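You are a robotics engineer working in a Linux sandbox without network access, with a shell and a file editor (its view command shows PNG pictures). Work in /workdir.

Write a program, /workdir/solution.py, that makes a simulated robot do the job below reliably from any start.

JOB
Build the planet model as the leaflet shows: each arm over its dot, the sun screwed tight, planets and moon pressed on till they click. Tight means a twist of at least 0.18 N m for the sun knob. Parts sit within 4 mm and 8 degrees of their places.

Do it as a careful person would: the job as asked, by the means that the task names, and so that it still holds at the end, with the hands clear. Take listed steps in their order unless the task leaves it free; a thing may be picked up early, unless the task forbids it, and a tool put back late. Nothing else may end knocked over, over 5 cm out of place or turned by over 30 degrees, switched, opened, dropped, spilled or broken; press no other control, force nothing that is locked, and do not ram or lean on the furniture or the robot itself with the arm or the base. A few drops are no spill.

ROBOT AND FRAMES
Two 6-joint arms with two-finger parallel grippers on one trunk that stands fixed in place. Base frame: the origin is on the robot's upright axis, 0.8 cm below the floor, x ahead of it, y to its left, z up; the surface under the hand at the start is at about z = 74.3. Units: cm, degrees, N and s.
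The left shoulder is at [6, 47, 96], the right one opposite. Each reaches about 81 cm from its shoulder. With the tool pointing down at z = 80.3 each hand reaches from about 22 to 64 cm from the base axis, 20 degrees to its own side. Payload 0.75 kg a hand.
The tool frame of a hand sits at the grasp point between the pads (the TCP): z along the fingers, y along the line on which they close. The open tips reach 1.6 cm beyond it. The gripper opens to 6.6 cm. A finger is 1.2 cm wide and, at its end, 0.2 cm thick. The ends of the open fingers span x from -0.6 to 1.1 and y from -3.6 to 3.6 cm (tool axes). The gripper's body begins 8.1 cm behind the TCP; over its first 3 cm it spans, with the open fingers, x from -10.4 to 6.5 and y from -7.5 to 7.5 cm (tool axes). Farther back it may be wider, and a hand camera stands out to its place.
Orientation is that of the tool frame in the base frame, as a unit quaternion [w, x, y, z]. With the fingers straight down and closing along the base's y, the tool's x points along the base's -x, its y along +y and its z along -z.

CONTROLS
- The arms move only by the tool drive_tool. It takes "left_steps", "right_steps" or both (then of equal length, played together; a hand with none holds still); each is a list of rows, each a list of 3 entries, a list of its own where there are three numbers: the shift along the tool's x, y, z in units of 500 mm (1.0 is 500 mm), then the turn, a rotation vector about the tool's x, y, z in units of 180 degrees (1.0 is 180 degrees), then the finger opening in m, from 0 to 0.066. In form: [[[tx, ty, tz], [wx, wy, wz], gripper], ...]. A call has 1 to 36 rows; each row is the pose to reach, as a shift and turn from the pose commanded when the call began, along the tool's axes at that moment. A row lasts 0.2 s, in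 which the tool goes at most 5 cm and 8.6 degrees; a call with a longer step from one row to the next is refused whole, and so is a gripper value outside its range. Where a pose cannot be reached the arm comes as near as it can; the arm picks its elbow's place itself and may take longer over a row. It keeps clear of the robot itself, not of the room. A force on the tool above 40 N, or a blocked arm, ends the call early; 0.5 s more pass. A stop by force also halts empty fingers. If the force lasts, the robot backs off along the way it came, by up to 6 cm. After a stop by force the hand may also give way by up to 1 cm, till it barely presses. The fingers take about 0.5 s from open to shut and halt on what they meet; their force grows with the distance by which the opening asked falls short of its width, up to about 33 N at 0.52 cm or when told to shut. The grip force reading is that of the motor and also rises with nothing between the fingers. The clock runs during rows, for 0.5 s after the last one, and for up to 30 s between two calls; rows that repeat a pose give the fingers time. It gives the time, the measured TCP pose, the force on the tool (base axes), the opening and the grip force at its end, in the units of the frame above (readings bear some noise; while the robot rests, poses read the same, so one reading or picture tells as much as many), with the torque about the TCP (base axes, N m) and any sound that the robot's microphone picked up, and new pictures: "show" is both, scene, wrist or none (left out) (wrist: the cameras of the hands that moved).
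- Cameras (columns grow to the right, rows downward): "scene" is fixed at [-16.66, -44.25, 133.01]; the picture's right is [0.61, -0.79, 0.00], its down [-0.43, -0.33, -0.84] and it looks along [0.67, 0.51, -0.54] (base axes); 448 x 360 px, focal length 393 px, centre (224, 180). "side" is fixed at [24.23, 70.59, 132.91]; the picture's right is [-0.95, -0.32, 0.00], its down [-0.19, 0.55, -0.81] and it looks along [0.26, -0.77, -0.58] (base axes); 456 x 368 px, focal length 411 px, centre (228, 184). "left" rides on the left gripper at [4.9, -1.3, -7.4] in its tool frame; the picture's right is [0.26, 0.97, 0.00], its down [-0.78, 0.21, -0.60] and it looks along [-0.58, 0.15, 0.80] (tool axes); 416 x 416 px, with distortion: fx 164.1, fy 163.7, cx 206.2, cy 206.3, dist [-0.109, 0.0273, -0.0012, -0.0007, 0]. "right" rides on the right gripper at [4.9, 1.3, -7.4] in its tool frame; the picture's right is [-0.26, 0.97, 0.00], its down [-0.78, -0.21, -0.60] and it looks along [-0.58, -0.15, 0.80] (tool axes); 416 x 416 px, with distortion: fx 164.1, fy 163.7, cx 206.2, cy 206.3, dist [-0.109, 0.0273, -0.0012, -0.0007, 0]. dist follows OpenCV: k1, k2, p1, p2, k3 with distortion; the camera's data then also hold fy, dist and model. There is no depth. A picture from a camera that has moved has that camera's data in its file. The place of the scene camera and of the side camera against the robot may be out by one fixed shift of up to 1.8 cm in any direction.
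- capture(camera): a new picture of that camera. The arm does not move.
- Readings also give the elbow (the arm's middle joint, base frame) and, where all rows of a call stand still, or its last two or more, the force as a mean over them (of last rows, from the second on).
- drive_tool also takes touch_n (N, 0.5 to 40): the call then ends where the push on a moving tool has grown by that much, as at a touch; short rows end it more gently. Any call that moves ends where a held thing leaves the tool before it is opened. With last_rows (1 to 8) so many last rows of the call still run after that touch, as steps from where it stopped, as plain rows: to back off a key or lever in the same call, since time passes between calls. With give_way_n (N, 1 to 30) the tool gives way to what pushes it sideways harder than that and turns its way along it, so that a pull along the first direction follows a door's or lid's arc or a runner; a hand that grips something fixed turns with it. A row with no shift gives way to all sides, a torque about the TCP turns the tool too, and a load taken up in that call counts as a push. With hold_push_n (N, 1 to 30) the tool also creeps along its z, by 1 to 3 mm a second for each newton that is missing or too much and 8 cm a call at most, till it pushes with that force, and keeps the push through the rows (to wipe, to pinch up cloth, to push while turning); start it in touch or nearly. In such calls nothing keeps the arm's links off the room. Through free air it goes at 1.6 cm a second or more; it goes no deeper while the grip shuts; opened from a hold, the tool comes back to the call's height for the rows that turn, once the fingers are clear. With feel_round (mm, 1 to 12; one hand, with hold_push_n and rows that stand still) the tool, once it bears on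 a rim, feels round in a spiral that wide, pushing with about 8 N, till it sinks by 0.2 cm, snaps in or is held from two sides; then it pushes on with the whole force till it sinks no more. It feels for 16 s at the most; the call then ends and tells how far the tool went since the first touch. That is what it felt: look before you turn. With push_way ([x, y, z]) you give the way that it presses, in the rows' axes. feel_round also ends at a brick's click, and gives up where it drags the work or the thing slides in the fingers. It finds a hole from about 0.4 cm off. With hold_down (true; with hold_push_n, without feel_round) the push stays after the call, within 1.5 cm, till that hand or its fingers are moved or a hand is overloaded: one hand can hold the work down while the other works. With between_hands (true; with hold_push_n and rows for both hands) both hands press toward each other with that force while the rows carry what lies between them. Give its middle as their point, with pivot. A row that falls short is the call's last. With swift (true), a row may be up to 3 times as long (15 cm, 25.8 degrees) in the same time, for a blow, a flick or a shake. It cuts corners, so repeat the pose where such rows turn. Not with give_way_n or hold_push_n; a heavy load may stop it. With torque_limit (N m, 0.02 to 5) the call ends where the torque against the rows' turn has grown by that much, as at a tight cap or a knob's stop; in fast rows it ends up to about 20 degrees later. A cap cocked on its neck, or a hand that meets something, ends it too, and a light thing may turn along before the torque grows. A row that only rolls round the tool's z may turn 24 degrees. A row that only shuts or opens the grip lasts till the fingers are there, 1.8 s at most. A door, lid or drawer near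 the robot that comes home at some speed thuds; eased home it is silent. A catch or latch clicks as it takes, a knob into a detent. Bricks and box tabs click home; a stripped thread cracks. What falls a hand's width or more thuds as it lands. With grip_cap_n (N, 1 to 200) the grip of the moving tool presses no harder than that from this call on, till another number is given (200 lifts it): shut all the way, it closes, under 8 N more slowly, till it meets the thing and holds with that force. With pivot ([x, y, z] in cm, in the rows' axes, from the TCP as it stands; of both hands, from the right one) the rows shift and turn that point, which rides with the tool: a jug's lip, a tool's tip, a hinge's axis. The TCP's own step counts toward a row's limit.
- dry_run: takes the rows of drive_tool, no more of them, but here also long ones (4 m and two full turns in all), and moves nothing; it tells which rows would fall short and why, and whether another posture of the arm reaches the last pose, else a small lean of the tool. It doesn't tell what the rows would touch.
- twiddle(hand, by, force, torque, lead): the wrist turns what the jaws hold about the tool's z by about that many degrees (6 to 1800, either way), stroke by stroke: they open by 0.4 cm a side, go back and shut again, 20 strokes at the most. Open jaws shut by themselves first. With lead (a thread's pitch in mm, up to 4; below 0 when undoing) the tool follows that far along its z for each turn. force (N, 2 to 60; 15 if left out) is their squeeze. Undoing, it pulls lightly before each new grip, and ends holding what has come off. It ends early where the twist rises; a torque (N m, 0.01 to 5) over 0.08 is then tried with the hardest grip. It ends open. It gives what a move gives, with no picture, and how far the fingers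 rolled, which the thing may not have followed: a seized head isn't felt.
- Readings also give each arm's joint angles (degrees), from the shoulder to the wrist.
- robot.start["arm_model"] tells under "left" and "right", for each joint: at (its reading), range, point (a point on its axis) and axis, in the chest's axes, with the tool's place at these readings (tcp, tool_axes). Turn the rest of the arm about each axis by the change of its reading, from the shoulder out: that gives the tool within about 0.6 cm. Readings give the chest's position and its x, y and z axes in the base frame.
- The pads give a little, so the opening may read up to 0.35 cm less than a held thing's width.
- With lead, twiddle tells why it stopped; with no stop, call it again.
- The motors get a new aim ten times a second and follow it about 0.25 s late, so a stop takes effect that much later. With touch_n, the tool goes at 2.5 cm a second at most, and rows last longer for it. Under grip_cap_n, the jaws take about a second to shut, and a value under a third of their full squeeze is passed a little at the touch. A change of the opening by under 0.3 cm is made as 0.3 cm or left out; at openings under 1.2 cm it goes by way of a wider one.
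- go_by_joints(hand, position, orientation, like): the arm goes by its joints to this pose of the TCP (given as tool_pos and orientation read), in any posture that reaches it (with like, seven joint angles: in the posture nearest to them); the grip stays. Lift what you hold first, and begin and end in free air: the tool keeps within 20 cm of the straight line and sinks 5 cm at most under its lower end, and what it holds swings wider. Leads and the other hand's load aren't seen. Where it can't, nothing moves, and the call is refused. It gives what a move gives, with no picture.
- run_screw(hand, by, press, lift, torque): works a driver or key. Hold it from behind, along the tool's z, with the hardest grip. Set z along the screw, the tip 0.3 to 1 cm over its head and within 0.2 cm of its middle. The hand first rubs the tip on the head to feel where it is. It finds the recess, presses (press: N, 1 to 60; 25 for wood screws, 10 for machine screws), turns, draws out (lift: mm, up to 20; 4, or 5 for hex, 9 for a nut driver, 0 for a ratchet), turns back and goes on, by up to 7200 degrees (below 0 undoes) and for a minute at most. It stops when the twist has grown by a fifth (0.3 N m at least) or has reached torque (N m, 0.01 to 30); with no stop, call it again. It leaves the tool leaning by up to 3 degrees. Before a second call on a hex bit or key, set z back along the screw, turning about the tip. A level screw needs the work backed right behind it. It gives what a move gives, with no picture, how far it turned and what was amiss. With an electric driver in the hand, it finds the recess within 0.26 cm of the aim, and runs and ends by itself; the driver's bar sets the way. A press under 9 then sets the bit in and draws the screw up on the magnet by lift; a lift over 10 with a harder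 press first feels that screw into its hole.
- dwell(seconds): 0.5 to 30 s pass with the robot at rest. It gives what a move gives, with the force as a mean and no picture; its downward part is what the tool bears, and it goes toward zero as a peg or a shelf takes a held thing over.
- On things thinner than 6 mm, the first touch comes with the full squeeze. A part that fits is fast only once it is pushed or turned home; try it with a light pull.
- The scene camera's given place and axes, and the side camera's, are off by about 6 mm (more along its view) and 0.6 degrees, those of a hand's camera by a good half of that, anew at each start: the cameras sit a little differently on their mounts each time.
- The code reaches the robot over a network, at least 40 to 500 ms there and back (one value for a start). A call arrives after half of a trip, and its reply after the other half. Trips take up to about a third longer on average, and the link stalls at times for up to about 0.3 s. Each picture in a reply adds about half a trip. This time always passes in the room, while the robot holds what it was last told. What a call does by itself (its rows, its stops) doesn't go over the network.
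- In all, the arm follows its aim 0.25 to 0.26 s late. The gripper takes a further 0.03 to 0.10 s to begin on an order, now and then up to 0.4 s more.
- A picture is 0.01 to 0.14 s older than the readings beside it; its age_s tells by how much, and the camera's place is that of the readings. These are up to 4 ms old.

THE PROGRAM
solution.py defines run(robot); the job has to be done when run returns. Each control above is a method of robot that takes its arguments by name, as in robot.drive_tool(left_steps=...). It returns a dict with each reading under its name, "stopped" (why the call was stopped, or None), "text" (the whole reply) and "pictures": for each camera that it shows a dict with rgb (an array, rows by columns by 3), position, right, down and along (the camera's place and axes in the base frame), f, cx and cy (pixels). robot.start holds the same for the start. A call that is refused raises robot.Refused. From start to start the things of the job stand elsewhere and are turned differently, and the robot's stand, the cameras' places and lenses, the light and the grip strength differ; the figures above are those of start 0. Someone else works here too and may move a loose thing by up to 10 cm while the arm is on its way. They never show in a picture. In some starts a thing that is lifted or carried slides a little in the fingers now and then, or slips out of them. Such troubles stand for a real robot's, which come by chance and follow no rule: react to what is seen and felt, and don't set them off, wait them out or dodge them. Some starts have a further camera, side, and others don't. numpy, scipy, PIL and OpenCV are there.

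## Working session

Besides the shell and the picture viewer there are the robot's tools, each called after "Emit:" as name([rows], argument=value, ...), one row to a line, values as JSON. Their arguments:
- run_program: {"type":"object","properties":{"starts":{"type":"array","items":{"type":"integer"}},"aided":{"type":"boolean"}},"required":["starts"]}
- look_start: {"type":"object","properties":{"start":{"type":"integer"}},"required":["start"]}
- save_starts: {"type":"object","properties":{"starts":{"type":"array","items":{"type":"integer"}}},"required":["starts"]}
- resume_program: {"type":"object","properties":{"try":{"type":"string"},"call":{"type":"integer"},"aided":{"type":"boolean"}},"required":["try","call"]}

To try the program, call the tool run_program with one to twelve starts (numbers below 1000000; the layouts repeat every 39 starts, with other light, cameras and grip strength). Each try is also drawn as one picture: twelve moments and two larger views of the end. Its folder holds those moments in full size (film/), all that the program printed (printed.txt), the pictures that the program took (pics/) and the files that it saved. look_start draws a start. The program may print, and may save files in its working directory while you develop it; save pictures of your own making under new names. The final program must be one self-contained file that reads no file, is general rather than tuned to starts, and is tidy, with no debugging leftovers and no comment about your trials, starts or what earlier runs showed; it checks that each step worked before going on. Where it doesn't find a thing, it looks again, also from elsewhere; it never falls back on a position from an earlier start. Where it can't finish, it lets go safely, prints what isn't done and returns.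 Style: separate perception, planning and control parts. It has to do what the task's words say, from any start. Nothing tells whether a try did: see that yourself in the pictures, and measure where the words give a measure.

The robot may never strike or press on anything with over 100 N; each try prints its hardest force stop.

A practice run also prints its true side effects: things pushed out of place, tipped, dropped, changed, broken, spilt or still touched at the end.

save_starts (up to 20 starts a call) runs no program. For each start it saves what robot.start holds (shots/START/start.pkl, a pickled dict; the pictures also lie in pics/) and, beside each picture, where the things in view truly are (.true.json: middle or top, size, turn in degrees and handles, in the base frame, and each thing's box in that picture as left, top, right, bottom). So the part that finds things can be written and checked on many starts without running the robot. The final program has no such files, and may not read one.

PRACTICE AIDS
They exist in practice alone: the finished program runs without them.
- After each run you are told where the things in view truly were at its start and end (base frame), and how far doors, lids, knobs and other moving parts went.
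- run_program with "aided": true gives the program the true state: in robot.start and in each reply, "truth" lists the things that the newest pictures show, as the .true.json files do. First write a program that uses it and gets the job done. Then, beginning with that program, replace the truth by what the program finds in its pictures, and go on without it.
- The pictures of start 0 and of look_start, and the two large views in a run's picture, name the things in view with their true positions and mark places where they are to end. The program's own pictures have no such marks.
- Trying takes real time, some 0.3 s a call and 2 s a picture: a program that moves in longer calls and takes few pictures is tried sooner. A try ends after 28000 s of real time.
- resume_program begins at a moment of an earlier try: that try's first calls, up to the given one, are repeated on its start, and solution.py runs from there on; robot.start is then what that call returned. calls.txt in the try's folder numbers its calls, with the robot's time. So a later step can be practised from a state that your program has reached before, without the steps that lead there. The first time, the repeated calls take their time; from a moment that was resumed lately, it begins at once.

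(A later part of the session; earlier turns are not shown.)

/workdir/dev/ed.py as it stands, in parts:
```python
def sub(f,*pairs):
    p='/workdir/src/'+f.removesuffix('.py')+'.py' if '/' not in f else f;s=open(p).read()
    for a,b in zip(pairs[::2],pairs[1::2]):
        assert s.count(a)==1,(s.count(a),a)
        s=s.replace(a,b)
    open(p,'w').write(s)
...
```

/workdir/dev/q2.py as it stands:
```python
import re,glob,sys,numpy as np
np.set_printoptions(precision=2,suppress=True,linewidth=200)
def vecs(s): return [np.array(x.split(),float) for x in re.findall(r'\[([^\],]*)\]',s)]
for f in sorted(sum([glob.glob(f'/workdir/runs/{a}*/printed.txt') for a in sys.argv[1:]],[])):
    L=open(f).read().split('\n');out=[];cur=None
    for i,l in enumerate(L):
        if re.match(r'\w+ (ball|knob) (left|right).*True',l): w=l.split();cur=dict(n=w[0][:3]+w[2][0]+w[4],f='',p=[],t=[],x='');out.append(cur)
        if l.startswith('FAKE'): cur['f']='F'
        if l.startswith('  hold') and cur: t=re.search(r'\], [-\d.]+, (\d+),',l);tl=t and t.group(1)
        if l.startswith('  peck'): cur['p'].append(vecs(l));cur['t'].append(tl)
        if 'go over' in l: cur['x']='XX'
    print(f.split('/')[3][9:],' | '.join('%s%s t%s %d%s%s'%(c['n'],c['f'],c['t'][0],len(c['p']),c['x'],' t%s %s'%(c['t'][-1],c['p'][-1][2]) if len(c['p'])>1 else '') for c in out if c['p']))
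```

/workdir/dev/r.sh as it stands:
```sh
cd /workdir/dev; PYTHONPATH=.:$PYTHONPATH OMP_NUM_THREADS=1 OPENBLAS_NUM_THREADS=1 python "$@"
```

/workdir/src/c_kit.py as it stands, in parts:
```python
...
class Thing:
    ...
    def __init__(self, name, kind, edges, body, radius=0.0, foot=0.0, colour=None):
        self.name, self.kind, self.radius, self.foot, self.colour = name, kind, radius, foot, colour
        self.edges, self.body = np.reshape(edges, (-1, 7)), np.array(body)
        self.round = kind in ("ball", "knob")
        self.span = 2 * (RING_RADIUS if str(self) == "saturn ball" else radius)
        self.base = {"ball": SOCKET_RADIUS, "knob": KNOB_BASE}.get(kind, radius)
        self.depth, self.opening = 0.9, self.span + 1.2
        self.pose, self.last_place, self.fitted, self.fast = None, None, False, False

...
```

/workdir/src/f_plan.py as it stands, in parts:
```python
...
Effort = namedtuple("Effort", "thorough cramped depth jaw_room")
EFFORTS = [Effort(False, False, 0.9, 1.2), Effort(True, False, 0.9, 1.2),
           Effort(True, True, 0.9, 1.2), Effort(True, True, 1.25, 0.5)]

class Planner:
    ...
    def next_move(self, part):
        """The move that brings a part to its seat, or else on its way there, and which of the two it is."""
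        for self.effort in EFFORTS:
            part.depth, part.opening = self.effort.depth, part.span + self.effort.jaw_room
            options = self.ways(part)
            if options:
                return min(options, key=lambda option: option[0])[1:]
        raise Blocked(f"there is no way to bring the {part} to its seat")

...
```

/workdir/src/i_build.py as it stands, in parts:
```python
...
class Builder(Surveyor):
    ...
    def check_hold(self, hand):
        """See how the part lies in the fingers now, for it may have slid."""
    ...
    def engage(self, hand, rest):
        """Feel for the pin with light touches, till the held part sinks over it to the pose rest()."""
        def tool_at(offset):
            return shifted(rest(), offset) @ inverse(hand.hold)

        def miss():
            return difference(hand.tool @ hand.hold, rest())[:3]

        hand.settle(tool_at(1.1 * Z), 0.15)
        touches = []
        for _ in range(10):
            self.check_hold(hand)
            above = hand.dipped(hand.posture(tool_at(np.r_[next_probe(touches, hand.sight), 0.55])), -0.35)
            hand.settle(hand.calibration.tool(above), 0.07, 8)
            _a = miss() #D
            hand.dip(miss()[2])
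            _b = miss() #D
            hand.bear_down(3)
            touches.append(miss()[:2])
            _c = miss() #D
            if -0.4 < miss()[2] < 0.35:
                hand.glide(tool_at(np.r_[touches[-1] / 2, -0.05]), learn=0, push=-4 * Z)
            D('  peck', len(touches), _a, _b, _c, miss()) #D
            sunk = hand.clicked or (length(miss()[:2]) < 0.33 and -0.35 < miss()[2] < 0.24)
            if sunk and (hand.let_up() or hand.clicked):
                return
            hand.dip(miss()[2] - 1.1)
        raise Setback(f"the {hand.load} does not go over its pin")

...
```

```bash
cd /workdir && cat dev/ed.py && python dev/q2.py 048 | tail -30; python dev/q2.py 041 | tail -30; cat dev/u9.py; cat dev/par.sh; cat mk.sh dg.sh
```

```text
def sub(f,*pairs):
    p='/workdir/src/'+f.removesuffix('.py')+'.py' if '/' not in f else f;s=open(p).read()
    for a,b in zip(pairs[::2],pairs[1::2]):
        assert s.count(a)==1,(s.count(a),a)
        s=s.replace(a,b)
    open(p,'w').write(s)
def cut(f,a,b,new):
    p='/workdir/src/'+f.removesuffix('.py')+'.py' if '/' not in f else f;s=open(p).read();assert s.count(a)==1,(s.count(a),a)
    i=s.index(a);j=len(s) if b is None else s.index(b,i+1);open(p,'w').write(s[:i]+new+s[j:])
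39 sunr35 t0 1 | venr30 t1 2 t1 [0.1  0.01 0.14] | merl30 t0 1 | marl35 t0 1 | moor30 t0 2 t1 [0.02 0.03 0.05] | earr30 t0 2 t0 [-0.07 -0.01  0.13] | satl30 t0 1 | jupr30 t9 8 t9 [-0.28 -0.22 -0.01] | jupr30 t0 1
40 sunl30 t0 1 | venl-35 t0 1 | merl35 t0 1 | marl35 t1 1 | moor35 t1 1 | earr35 t1 1 | satl30 t0 1 | jupr35 t1 1
43 sunl30 t0 1 | venr40 t1 3 t0 [0.07 0.17 0.12] | merl30 t0 1 | marl30 t0 1 | moor30 t0 3 t4 [-0.02  0.01  0.01] | earr35 t1 2 t0 [ 0.02 -0.    0.22] | satl30 t0 1 | jupr30 t0 9 t10 [-0.17 -0.04  0.22]
44 sunr35 t1 2 t1 [-0.03 -0.01  0.04] | venl22 t1 1 | merr40 t0 1 | marl30 t0 1 | moor30 t1 1 | earr30 t1 1 | satl30 t1 1 | jupr30 t4 10XX t5 [ 0.13 -0.07  0.61] | jupr30 t2 1
45 sunr30 t0 2 t0 [-0.01  0.04  0.06] | venr30 t0 1 | merr30 t0 1 | marl40 t0 1 | moor30 t1 5 t1 [-0.06  0.03  0.01] | earr30 t0 1 | satl30 t0 1 | jupr30 t0 1
48 sunl30 t0 1 | venl22 t0 2 t1 [-0.05 -0.03  0.05] | merr40 t0 1 | marl30 t0 1 | moor30 t0 1 | earr30 t1 1 | satl30 t1 1 | jupr30 t0 1
49 sunl35 t1 1 | venl35 t0 1 | merr35 t1 3 t0 [-0.1   0.05 -0.03] | marl30 t0 1 | moor35 t0 1 | earl35 t0 1 | satl30 t0 1 | jupl35 t0 1
51 sunl30 t0 1 | venl30 t0 1 | merr40 t1 1 | marl30 t1 1 | moor30 t0 1 | earr30 t1 1 | satl30 t0 2 t0 [ 0.02 -0.02  0.2 ] | jupr35 t3 6 t4 [-0.15  0.03  0.06]
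53 sunr35 t1 1 | venr40 t0 10XX t1 [-0.1   0.1   0.47] | venr35 t0 1 | merl30 t0 1 | marl35 t0 2 t1 [-0.01 -0.02  0.01] | moor30 t0 1 | earr30 t1 1 | satl30 t1 2 t0 [-0.03  0.02  0.2 ] | jupr30 t7 1
54 
63 
85 
32 sunl35 t0 1 | venl-35 t1 1 | merl35 t1 1 | marl40 t0 2 t1 [ 0.02 -0.03  0.02] | moor30 t0 2 t1 [-0.02  0.07  0.18] | earr30 t0 1 | satl30 t0 2 t1 [ 0.05 -0.02  0.19] | jupr35 t3 2 t2 [0.04 0.1  0.08]
33 sunr30 t0 1 | venr30 t0 1 | merl22 t0 1 | marl35 t0 1 | moor30 t1 1 | earr30 t0 2 t1 [-0.06  0.08  0.07] | satl30 t0 1 | jupr30 t2 1
34 
37 sunl30 t0 1 | venl22 t0 1 | merr40 t0 1 | marl30 t0 4 t1 [-0.04  0.14  0.24] | marl30 t1 1 | moor30 t0 4 t3 [ 0.09 -0.06  0.01] | earr30 t1 1 | satl30 t0 3 t1 [-0.02  0.06  0.2 ] | jupr35 t0 3 t3 [-0.02 -0.12  0.15]
38 sunr35 t0 1 | venr30 t0 1 | merr30 t0 1 | marl40 t0 1 | moor30 t0 2 t1 [0.02 0.02 0.01] | earr30 t0 1 | satl30 t0 2 t1 [-0.02  0.05  0.15] | jupr30 t3 2 t2 [-0.11 -0.03 -0.12]
41 sunr30 t0 1 | venr35 t0 1 | merr30 t0 1 | marl40 t1 1 | moor30 t1 1 | earr30 t0 1 | satl30 t0 1 | jupr30 t4 6 t5 [0.03 0.15 0.06]
42 sunl35 t1 1 | venr40 t0 9 t1 [ 0.14  0.06 -0.02] | merr35 t0 1 | marl35 t0 1 | moor30 t1 1 | earr30 t0 1 | satl30 t0 3 t1 [ 0.08 -0.07  0.26] | jupr30 t6 5 t4 [-0.08  0.05 -0.1 ]
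47 sunr30 t0 1 | venr35 t0 2 t0 [-0.05 -0.02  0.01] | merr30 t0 1 | marl35 t0 1 | moor30 t0 2 t1 [ 0.07 -0.01 -0.  ] | earr30 t1 1 | satl30 t0 1 | jupr30 t0 1
50 sunl30 t0 1 | venl22 t0 1 | merl30 t0 1 | marl30 t1 1 | moor30 t2 1 | earr30 t0 1 | satl30 t0 1 | jupr30 t1 2 t2 [-0.01 -0.01  0.1 ]
52 sunr35 t0 1 | venr35 t1 2 t2 [0.05 0.02 0.2 ] | merr35 t0 1 | marl35 t0 1 | moor30 t0 1 | earr30 t1 1 | satl30 t3 1 | jupr30 t0 1
57 sunr30 t0 1 | venr35 t0 1 | merr30 t0 1 | marl40 t1 1 | moor30 t0 1 | earr30 t0 1 | satl30 t1 1 | jupr30 t6 1
67 sunr35 t0 1 | venr40 t0 1 | merr40 t0 1 | marl40 t1 1 | moor30 t1 1 | earr30 t0 1 | satl35 t1 1 | jupr35 t3 2 t2 [-0.07  0.09  0.23]
from lib import *
for n in map(int,sys.argv[1:]):
    sc,H,pl=true_world(n);txt='%2d'%n;t0=time.time()
    c=sc.dial.pose[:3,3];sc.mat=np.array([c+[-19,-33,-.8],c+[14,33,0]])
    for p in sc.parts:
        if p.pose is not None: p.pose[2,3]=p.foot
    for p in sc.parts:
        txt+=' '
        for k in range(4):
            if p.pose is None: break
            try: m,fin=pl.next_move(p)
            except Blocked as e: txt+='[%s%s]'%(str(e)[3],'S'*('in its' in str(e)));break
            txt+='%s%.0f%s'%(m.hand.side[0],np.degrees(np.arcsin(m.grasp[2,0])),'c'*int(p.kind=='arm' and abs(wrap(bearing(m.grasp[:,1])-90,60))<5))
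            if fin: break
            txt+='>' if m.target[2,3]-p.foot<1 else '^';p.pose=m.target
        p.pose=sc.seat(p);p.fitted=True
        if p.kind=='ball':
            try: h,t=pl.touch(p);txt+='/%s%.0f'%(h.side[0],abs(np.degrees(np.arcsin(t[2,0]))))
            except Blocked: txt+='/[T]'
    print(txt,'%.0fs'%(time.time()-t0))
# par.sh script args... : run a dev script over its arguments on both CPUs
s=$1; shift; echo "$@" | tr ' ' '\n' | OMP_NUM_THREADS=1 OPENBLAS_NUM_THREADS=1 xargs -P2 -n1 python3 $s
cd /workdir
if [ "$1" = final ]; then cat src/*.py | grep -v '#D$' > solution.py; else cat src/*.py dev/x_common.py $1 dev/rec.py > solution.py; fi
python3 -m py_compile solution.py
sh /workdir/pr.sh $1 | grep -v '^  [^!]\|checkpoint\|True\|^real\|snap\|torque grew\|FAKE' | cut -c1-130 | uniq -c
```

```bash
cd /workdir && cp -r src bak/src_h && cat > /tmp/a.py <<'E'
from ed import *
sub('f_plan','''EFFORTS = [Effort(False, False, 0.9, 1.2), Effort(True, False, 0.9, 1.2),
           Effort(True, True, 0.9, 1.2), Effort(True, True, 1.25, 0.5)]''','''EFFORTS = [Effort(False, False, 0, 1.2), Effort(True, False, 0, 1.2),
           Effort(True, True, 0.9, 1.2), Effort(True, True, 1.25, 0.5)]''',
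'''part.depth, part.opening = self.effort.depth, part.span + self.effort.jaw_room''',
'''part.depth, part.opening = max(part.best_depth, self.effort.depth), part.span + self.effort.jaw_room''')
sub('c_kit','''        self.depth, self.opening = 0.9, self.span + 1.2
''','''        self.best_depth = 0.4 if kind == "ball" and radius > 1.5 else 0.9  # A large ball rolls in the fingertips.
        self.depth, self.opening = self.best_depth, self.span + 1.2
''')
sub('i_build','''        for _ in range(10):
            self.check_hold(hand)
            above''','''        for _ in range(6):
            self.check_hold(hand)
            above''')
E
sh dev/r.sh /tmp/a.py; cd dev; time sh par.sh u9.py $(seq 0 38) | sort -n | awk '{print $1, $(NF-2), $(NF-1), $NF}' | paste - - - 
```

```text
0 l30/l25 r30/r0 9s	1 l30/l25 r35/r40 18s	2 l35/l25 r30/r25 10s
3 l30/l25 r40/r25 27s	4 l30/l0 r35/r25 14s	5 l30/l0 r30/r25 12s
6 l30/l25 r40/r0 9s	7 l30/l0 r30/r25 14s	8 l30/l25 r30/r0 11s
9 l30/l0 r30/r25 15s	10 l30/l0 r30>l35/l40 17s	11 l30/l0 r35/r25 18s
12 l30/l0 r30/r25 8s	13 l30/l25 r30/r0 17s	14 l30/l25 r30/r25 9s
15 l40>r30/r25 r35>l35/l25 239s	16 l30/l25 r30/r25 10s	17 l30/l0 r35/r25 15s
18 l30/l0 r35/r25 16s	19 l30/l0 r35/r25 17s	20 l30/l25 r30/r25 16s
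21 l35/l25 r30/r25 21s	22 l30/l0 r30/r25 17s	23 l30/l25 r30/r0 10s
24 l40/l40 r35/l0 20s	25 l30/l0 r40/r25 22s	26 l30/l25 r30/r25 19s
27 l30/l25 r35/r25 20s	28 l35/l25 r35/r25 20s	29 l30/l0 r30/r25 16s
30 l30/l0 r30/r25 10s	31 l40/l48 r35/l25 21s	32 l30/l25 r35/r25 19s
33 l30/l25 r30/r0 10s	34 l30/l25 r30/r25 16s	35 l30/l25 r30/r25 20s
36 l30/l0 r35/r25 15s	37 l30/l0 r30/r25 21s	38 l35/l25 r30/r0 14s
real	7m10.321s
user	14m6.256s
sys	0m1.871s
```

```bash
cd /workdir && ls runs 2>/dev/null | tail -5; cat pr.sh; d=$(ls -d */050_start57); echo $d; cut -c1-200 $d/printed.txt | tail -60
```

```text
049_start44
049_start53
050_start39
050_start41
050_start57
cd /workdir; n=$(ls runs | tail -1 | cut -c1-3); for d in runs/${n}_*$1; do echo "== $d"; grep -v '^\s*$' $d/printed.txt | grep -v '^    \|Traceback\|, in run$'; done
runs/050_start57
  fit 156 True [ 0.  0.  0. -0. -0.  0.]
  at [-0.03 -0.03 -0.02 -0.01  0.13 -0.1 ] [-5.2 -3.  -1.5]
  closed 2.78 [-0.16  0.01 -0.09  0.07  0.42 -0.17]
  hold 157 True [-0.04  0.03  0.    0.    0.    0.  ] 2.78 ([55.6, -17.8, 82.0], 117.0, 7, [80.0, 83.9])
RES B 7 
  hold 158 True [-0.    0.01  0.    0.    0.    0.  ] 2.78 ([55.7, -18.1, 80.8], 117.0, 7, [78.8, 82.8])
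  hold 159 True [-0.01  0.    0.    0.   -0.    0.  ] 2.78 ([55.7, -18.2, 76.6], 117.0, 7, [74.7, 78.6])
  let up 0 [0.01 0.01 0.01]
  opened [-0.04 -0.   -0.01]
  put ([56.0, -18.0, 75.9], 117.0, 0, [74.2, 77.7])
  fit 161 True [ 0.19  0.14  0.   -0.   -0.    0.  ]
  fit 162 True [ 0. -0.  0. -0. -0.  0.]
  fit 163 True [ 0.  0.  0. -0. -0.  0.]
  at [-0.2  -0.09 -0.31 -0.06  0.34  0.33] [ 8.1  6.2 -3.1]
  closed 2.92 [-0.24 -0.07 -0.34 -0.02  0.43  0.28]
  hold 164 True [-0.07  0.09  0.    0.    0.    0.  ] 2.92 ([55.6, -18.0, 82.0], 114.0, 10, [79.9, 84.1])
RES C 10 [0.22 0.14]
  hold 165 True [-0.01  0.01  0.   -0.   -0.    0.  ] 2.9 ([55.6, -18.3, 80.6], 114.0, 10, [78.6, 82.7])
  hold 166 True [-0.  0.  0. -0. -0.  0.] 2.9 ([55.9, -18.0, 76.7], 114.0, 10, [74.6, 78.8])
  let up 0 [-0.01  0.01  0.01]
  opened [ 0.03  0.05 -0.09]
  put ([56.2, -18.0, 75.9], 114.0, 0, [74.2, 77.7])
  fit 168 True [ 0.32  0.01  0.   -0.   -0.    0.  ]
  fit 169 True [ 0.  0.  0. -0. -0.  0.]
  fit 170 True [ 0.  0.  0. -0. -0.  0.]
  at [-0.    0.03  0.05  0.08  0.06 -0.03] [-13.2 -10.7   4.8]
  closed 2.97 [ 0.09  0.09  0.2  -0.01 -0.01  0.17]
  hold 171 True [-0.01 -0.03  0.   -0.    0.    0.  ] 2.97 ([56.3, -17.9, 82.1], 114.0, 1, [80.3, 83.9])
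RES A 1 
  hold 172 True [-0.01 -0.    0.   -0.   -0.    0.  ] 2.97 ([55.8, -18.1, 80.8], 114.0, 1, [79.0, 82.6])
  hold 173 True [-0. -0.  0. -0. -0.  0.] 2.97 ([56.0, -17.9, 76.5], 114.0, 1, [74.7, 78.3])
  let up 0 [-0.03  0.05  0.03]
  opened [-0.05 -0.04  0.01]
  put ([55.9, -17.8, 75.9], 114.0, 0, [74.2, 77.7])
  fit 175 True [-0.03 -0.    0.   -0.   -0.    0.  ]
  fit 176 True [ 0.01 -0.    0.   -0.   -0.    0.  ]
  fit 177 True [ 0. -0.  0. -0. -0.  0.]
  at [-0.04  0.02 -0.09  0.2   0.07 -0.22] [ 4.7  4.7 -6.1]
  closed 2.81 [-0.07  0.03 -0.04  0.19  0.05 -0.34]
  hold 178 True [-0.01 -0.06  0.   -0.    0.    0.  ] 2.81 ([55.8, -17.9, 81.9], 114.0, 0, [80.1, 83.7])
RES B 0 
  hold 179 True [-0.   -0.01  0.   -0.    0.    0.  ] 2.81 ([55.9, -17.8, 81.0], 114.0, 0, [79.2, 82.7])
  hold 180 True [-0. -0.  0. -0. -0.  0.] 2.81 ([55.9, -17.8, 76.6], 113.0, 0, [74.9, 78.4])
  let up 0 [ 0.   -0.    0.01]
  opened [ 0.01  0.1  -0.11]
  put ([55.9, -17.7, 75.9], 114.0, 0, [74.2, 77.7])
  fit 182 True [-0.05 -0.02  0.   -0.   -0.    0.  ]
  fit 183 True [ 0.  0.  0. -0. -0.  0.]
  fit 184 True [ 0. -0.  0. -0. -0.  0.]
  at [ 0.04  0.    0.14  0.21 -0.18  0.  ] [-3.4 -3.6  2.7]
  closed 2.92 [ 0.01  0.01 -0.17  0.24 -0.11  0.2 ]
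  hold 185 True [-0.02 -0.03  0.   -0.    0.    0.  ] 2.92 ([55.8, -17.8, 81.9], 113.0, 2, [80.1, 83.8])
RES C 2 [-0.23  0.08]
  hold 186 True [-0.   -0.01  0.   -0.   -0.    0.  ] 2.92 ([56.1, -17.7, 80.8], 113.0, 2, [78.9, 82.6])
  hold 187 True [-0.    0.01  0.   -0.   -0.    0.  ] 2.92 ([56.0, -17.8, 76.6], 112.0, 2, [74.8, 78.4])
  let up 0 [ 0.02 -0.03  0.09]
  opened [-0.06  0.09 -0.05]
  put ([56.2, -17.6, 75.9], 113.0, 0, [74.2, 77.7])
real 1112 cpu 131 views 189
                                                                                                                                                                                                        
```

```bash
cd /workdir && grep -n -B8 -A3 "no way" runs/05[0]_*/printed.txt runs/049*/printed.txt | cut -c1-220 | head -70
```

```text
runs/050_start57/printed.txt-37-  opened [-0.06  0.04 -0.01]
runs/050_start57/printed.txt-38-  put ([75.0, -21.6, 74.8], 44.0, 54, [72.2, 77.4])
runs/050_start57/printed.txt-39-Setback the jupiter ball is not where it was
runs/050_start57/printed.txt-40-  found jupiter ball [ 24.22 -23.14   1.1 ] [ 14.71 -31.28   1.9 ] tilt 0 ([75.0, -21.6, 74.8], 44.0, 54, [72.2, 77.4]) [48, 49, 50, 51]
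runs/050_start57/printed.txt-41-  inspect jupiter ball (array([ 0.01,  0.05, -0.34, -0.  , -0.  ,  0.02]), np.float64(0.7579176347659281), np.float64(0.0)) [52, 53, 54] 0 ([75.0, -21.6, 74.8], 44.0, 54, [72.2, 77.4])
runs/050_start57/printed.txt-42-  axis [0.65 0.27 0.71] tilt 45 ev 6.8/0.0!
runs/050_start57/printed.txt-43-  inspect jupiter ball (array([ 0.08, -0.09, -0.16, -0.  , -0.  , -0.03]), np.float64(0.7397729348916658), np.float64(44.84053615289018)) [55, 56, 57] 0 ([75.0, -21.6, 74.8], 44.0, 54, [72
runs/050_start57/printed.txt-44-  axis [0.6  0.24 0.76] tilt 40 ev 9.3/0.0!
runs/050_start57/printed.txt:45:Setback there is no way to bring the jupiter ball to its seat
runs/050_start57/printed.txt-46-  inspect jupiter ball (array([-0.01,  0.15, -0.28,  0.  , -0.  , -0.02]), np.float64(0.6952504653181263), np.float64(40.29441585476482)) [58, 59, 60] 0 ([75.0, -21.6, 74.8], 44.0, 54, [72
runs/050_start57/printed.txt-47-  axis [-0.25 -0.97  0.08] tilt 85 ev 6.7/0.0!
runs/050_start57/printed.txt:48:Setback there is no way to bring the jupiter ball to its seat
runs/050_start57/printed.txt-49-  inspect jupiter ball (array([-0.28, -0.22,  0.21, -0.  , -0.  ,  0.02]), np.float64(1.0120752250829472), np.float64(85.43310795419927)) [61, 62, 63] 0 ([75.0, -21.6, 74.8], 44.0, 54, [72
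runs/050_start57/printed.txt-50-  axis [0.66 0.27 0.7 ] tilt 45 ev 14.0/0.0!
runs/050_start57/printed.txt:51:Setback there is no way to bring the jupiter ball to its seat
runs/050_start57/printed.txt-52-  inspect jupiter ball (array([ 0.35,  0.21, -0.26, -0.  , -0.  , -0.12]), np.float64(0.6361787057026419), np.float64(45.33103278552393)) [64, 65, 66] 0 ([75.0, -21.6, 74.8], 44.0, 54, [72
runs/050_start57/printed.txt-53-  axis [0.7  0.26 0.66] tilt 49 ev 3.8/0.0!
runs/050_start57/printed.txt:54:Setback there is no way to bring the jupiter ball to its seat
runs/050_start57/printed.txt-55-  inspect jupiter ball (array([-0.13, -0.09, -0.01, -0.  , -0.  , -0.  ]), np.float64(0.8257309378421023), np.float64(48.55915033255229)) [67, 68, 69] 0 ([75.0, -21.6, 74.8], 44.0, 54, [72
runs/050_start57/printed.txt-56-  axis [0.62 0.25 0.74] tilt 42 ev 10.1/0.0!
runs/050_start57/printed.txt:57:Setback there is no way to bring the jupiter ball to its seat
runs/050_start57/printed.txt-58-  inspect jupiter ball (array([ 0.07,  0.06, -0.23, -0.  ,  0.  ,  0.06]), np.float64(0.7198517300123891), np.float64(42.08095796934489)) [70, 71, 72] 0 ([75.0, -21.6, 74.8], 44.0, 54, [72
runs/050_start57/printed.txt-59-  axis [0.67 0.28 0.69] tilt 46 ev 5.7/0.0!
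runs/050_start57/printed.txt:60:Setback there is no way to bring the jupiter ball to its seat
runs/050_start57/printed.txt-61-  inspect jupiter ball (array([-0.2 , -0.15,  0.01, -0.  , -0.  ,  0.04]), np.float64(0.8778693341011985), np.float64(46.420471739182226)) [73, 74, 75] 0 ([75.0, -21.6, 74.8], 44.0, 54, [7
runs/050_start57/printed.txt-62-  axis [0.66 0.27 0.7 ] tilt 45 ev 12.7/0.0!
runs/050_start57/printed.txt:63:Setback there is no way to bring the jupiter ball to its seat
runs/050_start57/printed.txt-64-  inspect jupiter ball (array([ 0.1 ,  0.1 , -0.11, -0.  , -0.  ,  0.08]), np.float64(0.783588037928785), np.float64(45.331032731195656)) [76, 77, 78] 0 ([75.0, -21.6, 74.8], 44.0, 54, [72
runs/050_start57/printed.txt-65-  axis [0.68 0.25 0.69] tilt 47 ev 7.3/0.0!
runs/050_start57/printed.txt:66:Setback there is no way to bring the jupiter ball to its seat
runs/050_start57/printed.txt-67-  inspect jupiter ball (array([-0.12, -0.11,  0.02, -0.  , -0.  ,  0.04]), np.float64(0.8915800144113251), np.float64(46.627241105011)) [79, 80, 81] 0 ([75.0, -21.6, 74.8], 44.0, 54, [72.2
runs/050_start57/printed.txt-68-  axis [0.63 0.2  0.75] tilt 41 ev 14.3/0.0!
runs/050_start57/printed.txt-69-jupiter ball right lean -80 yb 119 cost 10.0 3 False 415.1
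```

```bash
cd /workdir && sh mk.sh dev/x_0.py && cat dev/x_common.py dev/rec.py | head -150
```

```text
def observe(S,h,point,shun=(),el=(0,8,16),ds=(11,14,18,23)):
    o,=[o for o in S.hands if o is not h];o.opening=6.6
    q=S.planner.viewpoint(o,point,el,ds,shun)
    if q is None: print('no viewpoint');return
    o.follow(S.planner.route(o,q));v=S.look(o);print('  obs',v.index,v.located,point-v.position);return v
def extra(h): return {k:v for k,v in h.reply.items() if not k.startswith(('left','right','chest','text','clock','pictures','truth','stopped'))}
def hover(S,p,m):
    h=m.hand;S.reach(h,shifted(m.target,Z*3.5)@inverse(h.hold))
    for z in (1.5,1.4):
        S.check_hold(h);h.settle(shifted(m.target,Z*z)@inverse(h.hold),.05)
    p.pose=h.tool@h.hold;pt=p.pose[:3,3]-Z*p.foot
    v=observe(S,h,pt)
    if v: observe(S,h,pt,[unit(pt-v.position)])
    return m

# ---- development recorder ----
import pickle as _pk, time as _time, traceback as _tb, sys as _sys
np.set_printoptions(precision=2, suppress=True, linewidth=170)
_VIEWS=[];D=print
class _Rec:
    def __init__(s, robot): s._r = robot; s.start = robot.start; s.Refused = robot.Refused; s.log = [('start', {}, robot.start)]; s.truth={}
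    def __getattr__(s, name):
        if name.startswith('__'): raise AttributeError(name)
        def f(**k):
            try: r = getattr(s._r, name)(**k)
            except s.Refused as e: s.log.append((name, k, str(e))); raise
            if r.get('truth') and name=='capture':
                T=r['truth'];T=T.get('things',T) if isinstance(T,dict) else T
                for t in T: s.truth[t['name']]=t
            s.log.append((name, k, {a:b for a,b in r.items() if a not in('pictures','truth')})); return r
        return f
_look=Surveyor.look
def _look2(s,hand):
    v=_look(s,hand);v.index=len(_VIEWS)
    _VIEWS.append(0);_f=open('views.pkl','ab');_pk.dump(dict({k:x for k,x in v.__dict__.items() if k!='tones'},rgb=v.rgb.astype(np.uint8),side=hand.side,mount=hand.mount,width=hand.width,hold=hand.hold,load=str(hand.load),call=len(REC.log)-1,
        poses={str(t):t.pose for t in s.scene.parts+[s.scene.dial,s.scene.leaflet]},truth=dict(REC.truth),by=_sys._getframe(1).f_code.co_name,base=hand.calibration.base()),_f);_f.close()
    return v
Surveyor.look=_look2
def TR(p):
    t=REC.truth.get(str(p));return t and (t['centre'],t['yaw'],t['tilt'],t['foot_top_z'])
class _P(_pk.Pickler):
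    def persistent_id(s,o):
        if o is REC: return 'REC'
        if isinstance(o,type) and globals().get(o.__name__) is o and o.__module__==__name__: return o.__name__
class _U(_pk.Unpickler):
    def persistent_load(s,k): return globals()[k]
def SAVE(o,name):
    with open(f'ck_{name}.pkl','wb') as f: _P(f).dump(o)
    print('checkpoint',name,'call',sum(not isinstance(r,str) for _,_,r in REC.log)-1)
def LOAD(path): return _U(open(path,'rb')).load()
_run = run
def run(robot):
    global REC
    REC = _Rec(robot); t = _time.time()
    try: _run(REC)
    except Exception: _tb.print_exc(file=_sys.stdout); print('CRASH')
    finally:
        _pk.dump(REC.log, open('log.pkl', 'wb')); print('real', round(_time.time() - t), 'cpu', round(_time.process_time()), 'views', len(_VIEWS)); print(' ' * 2600)
```

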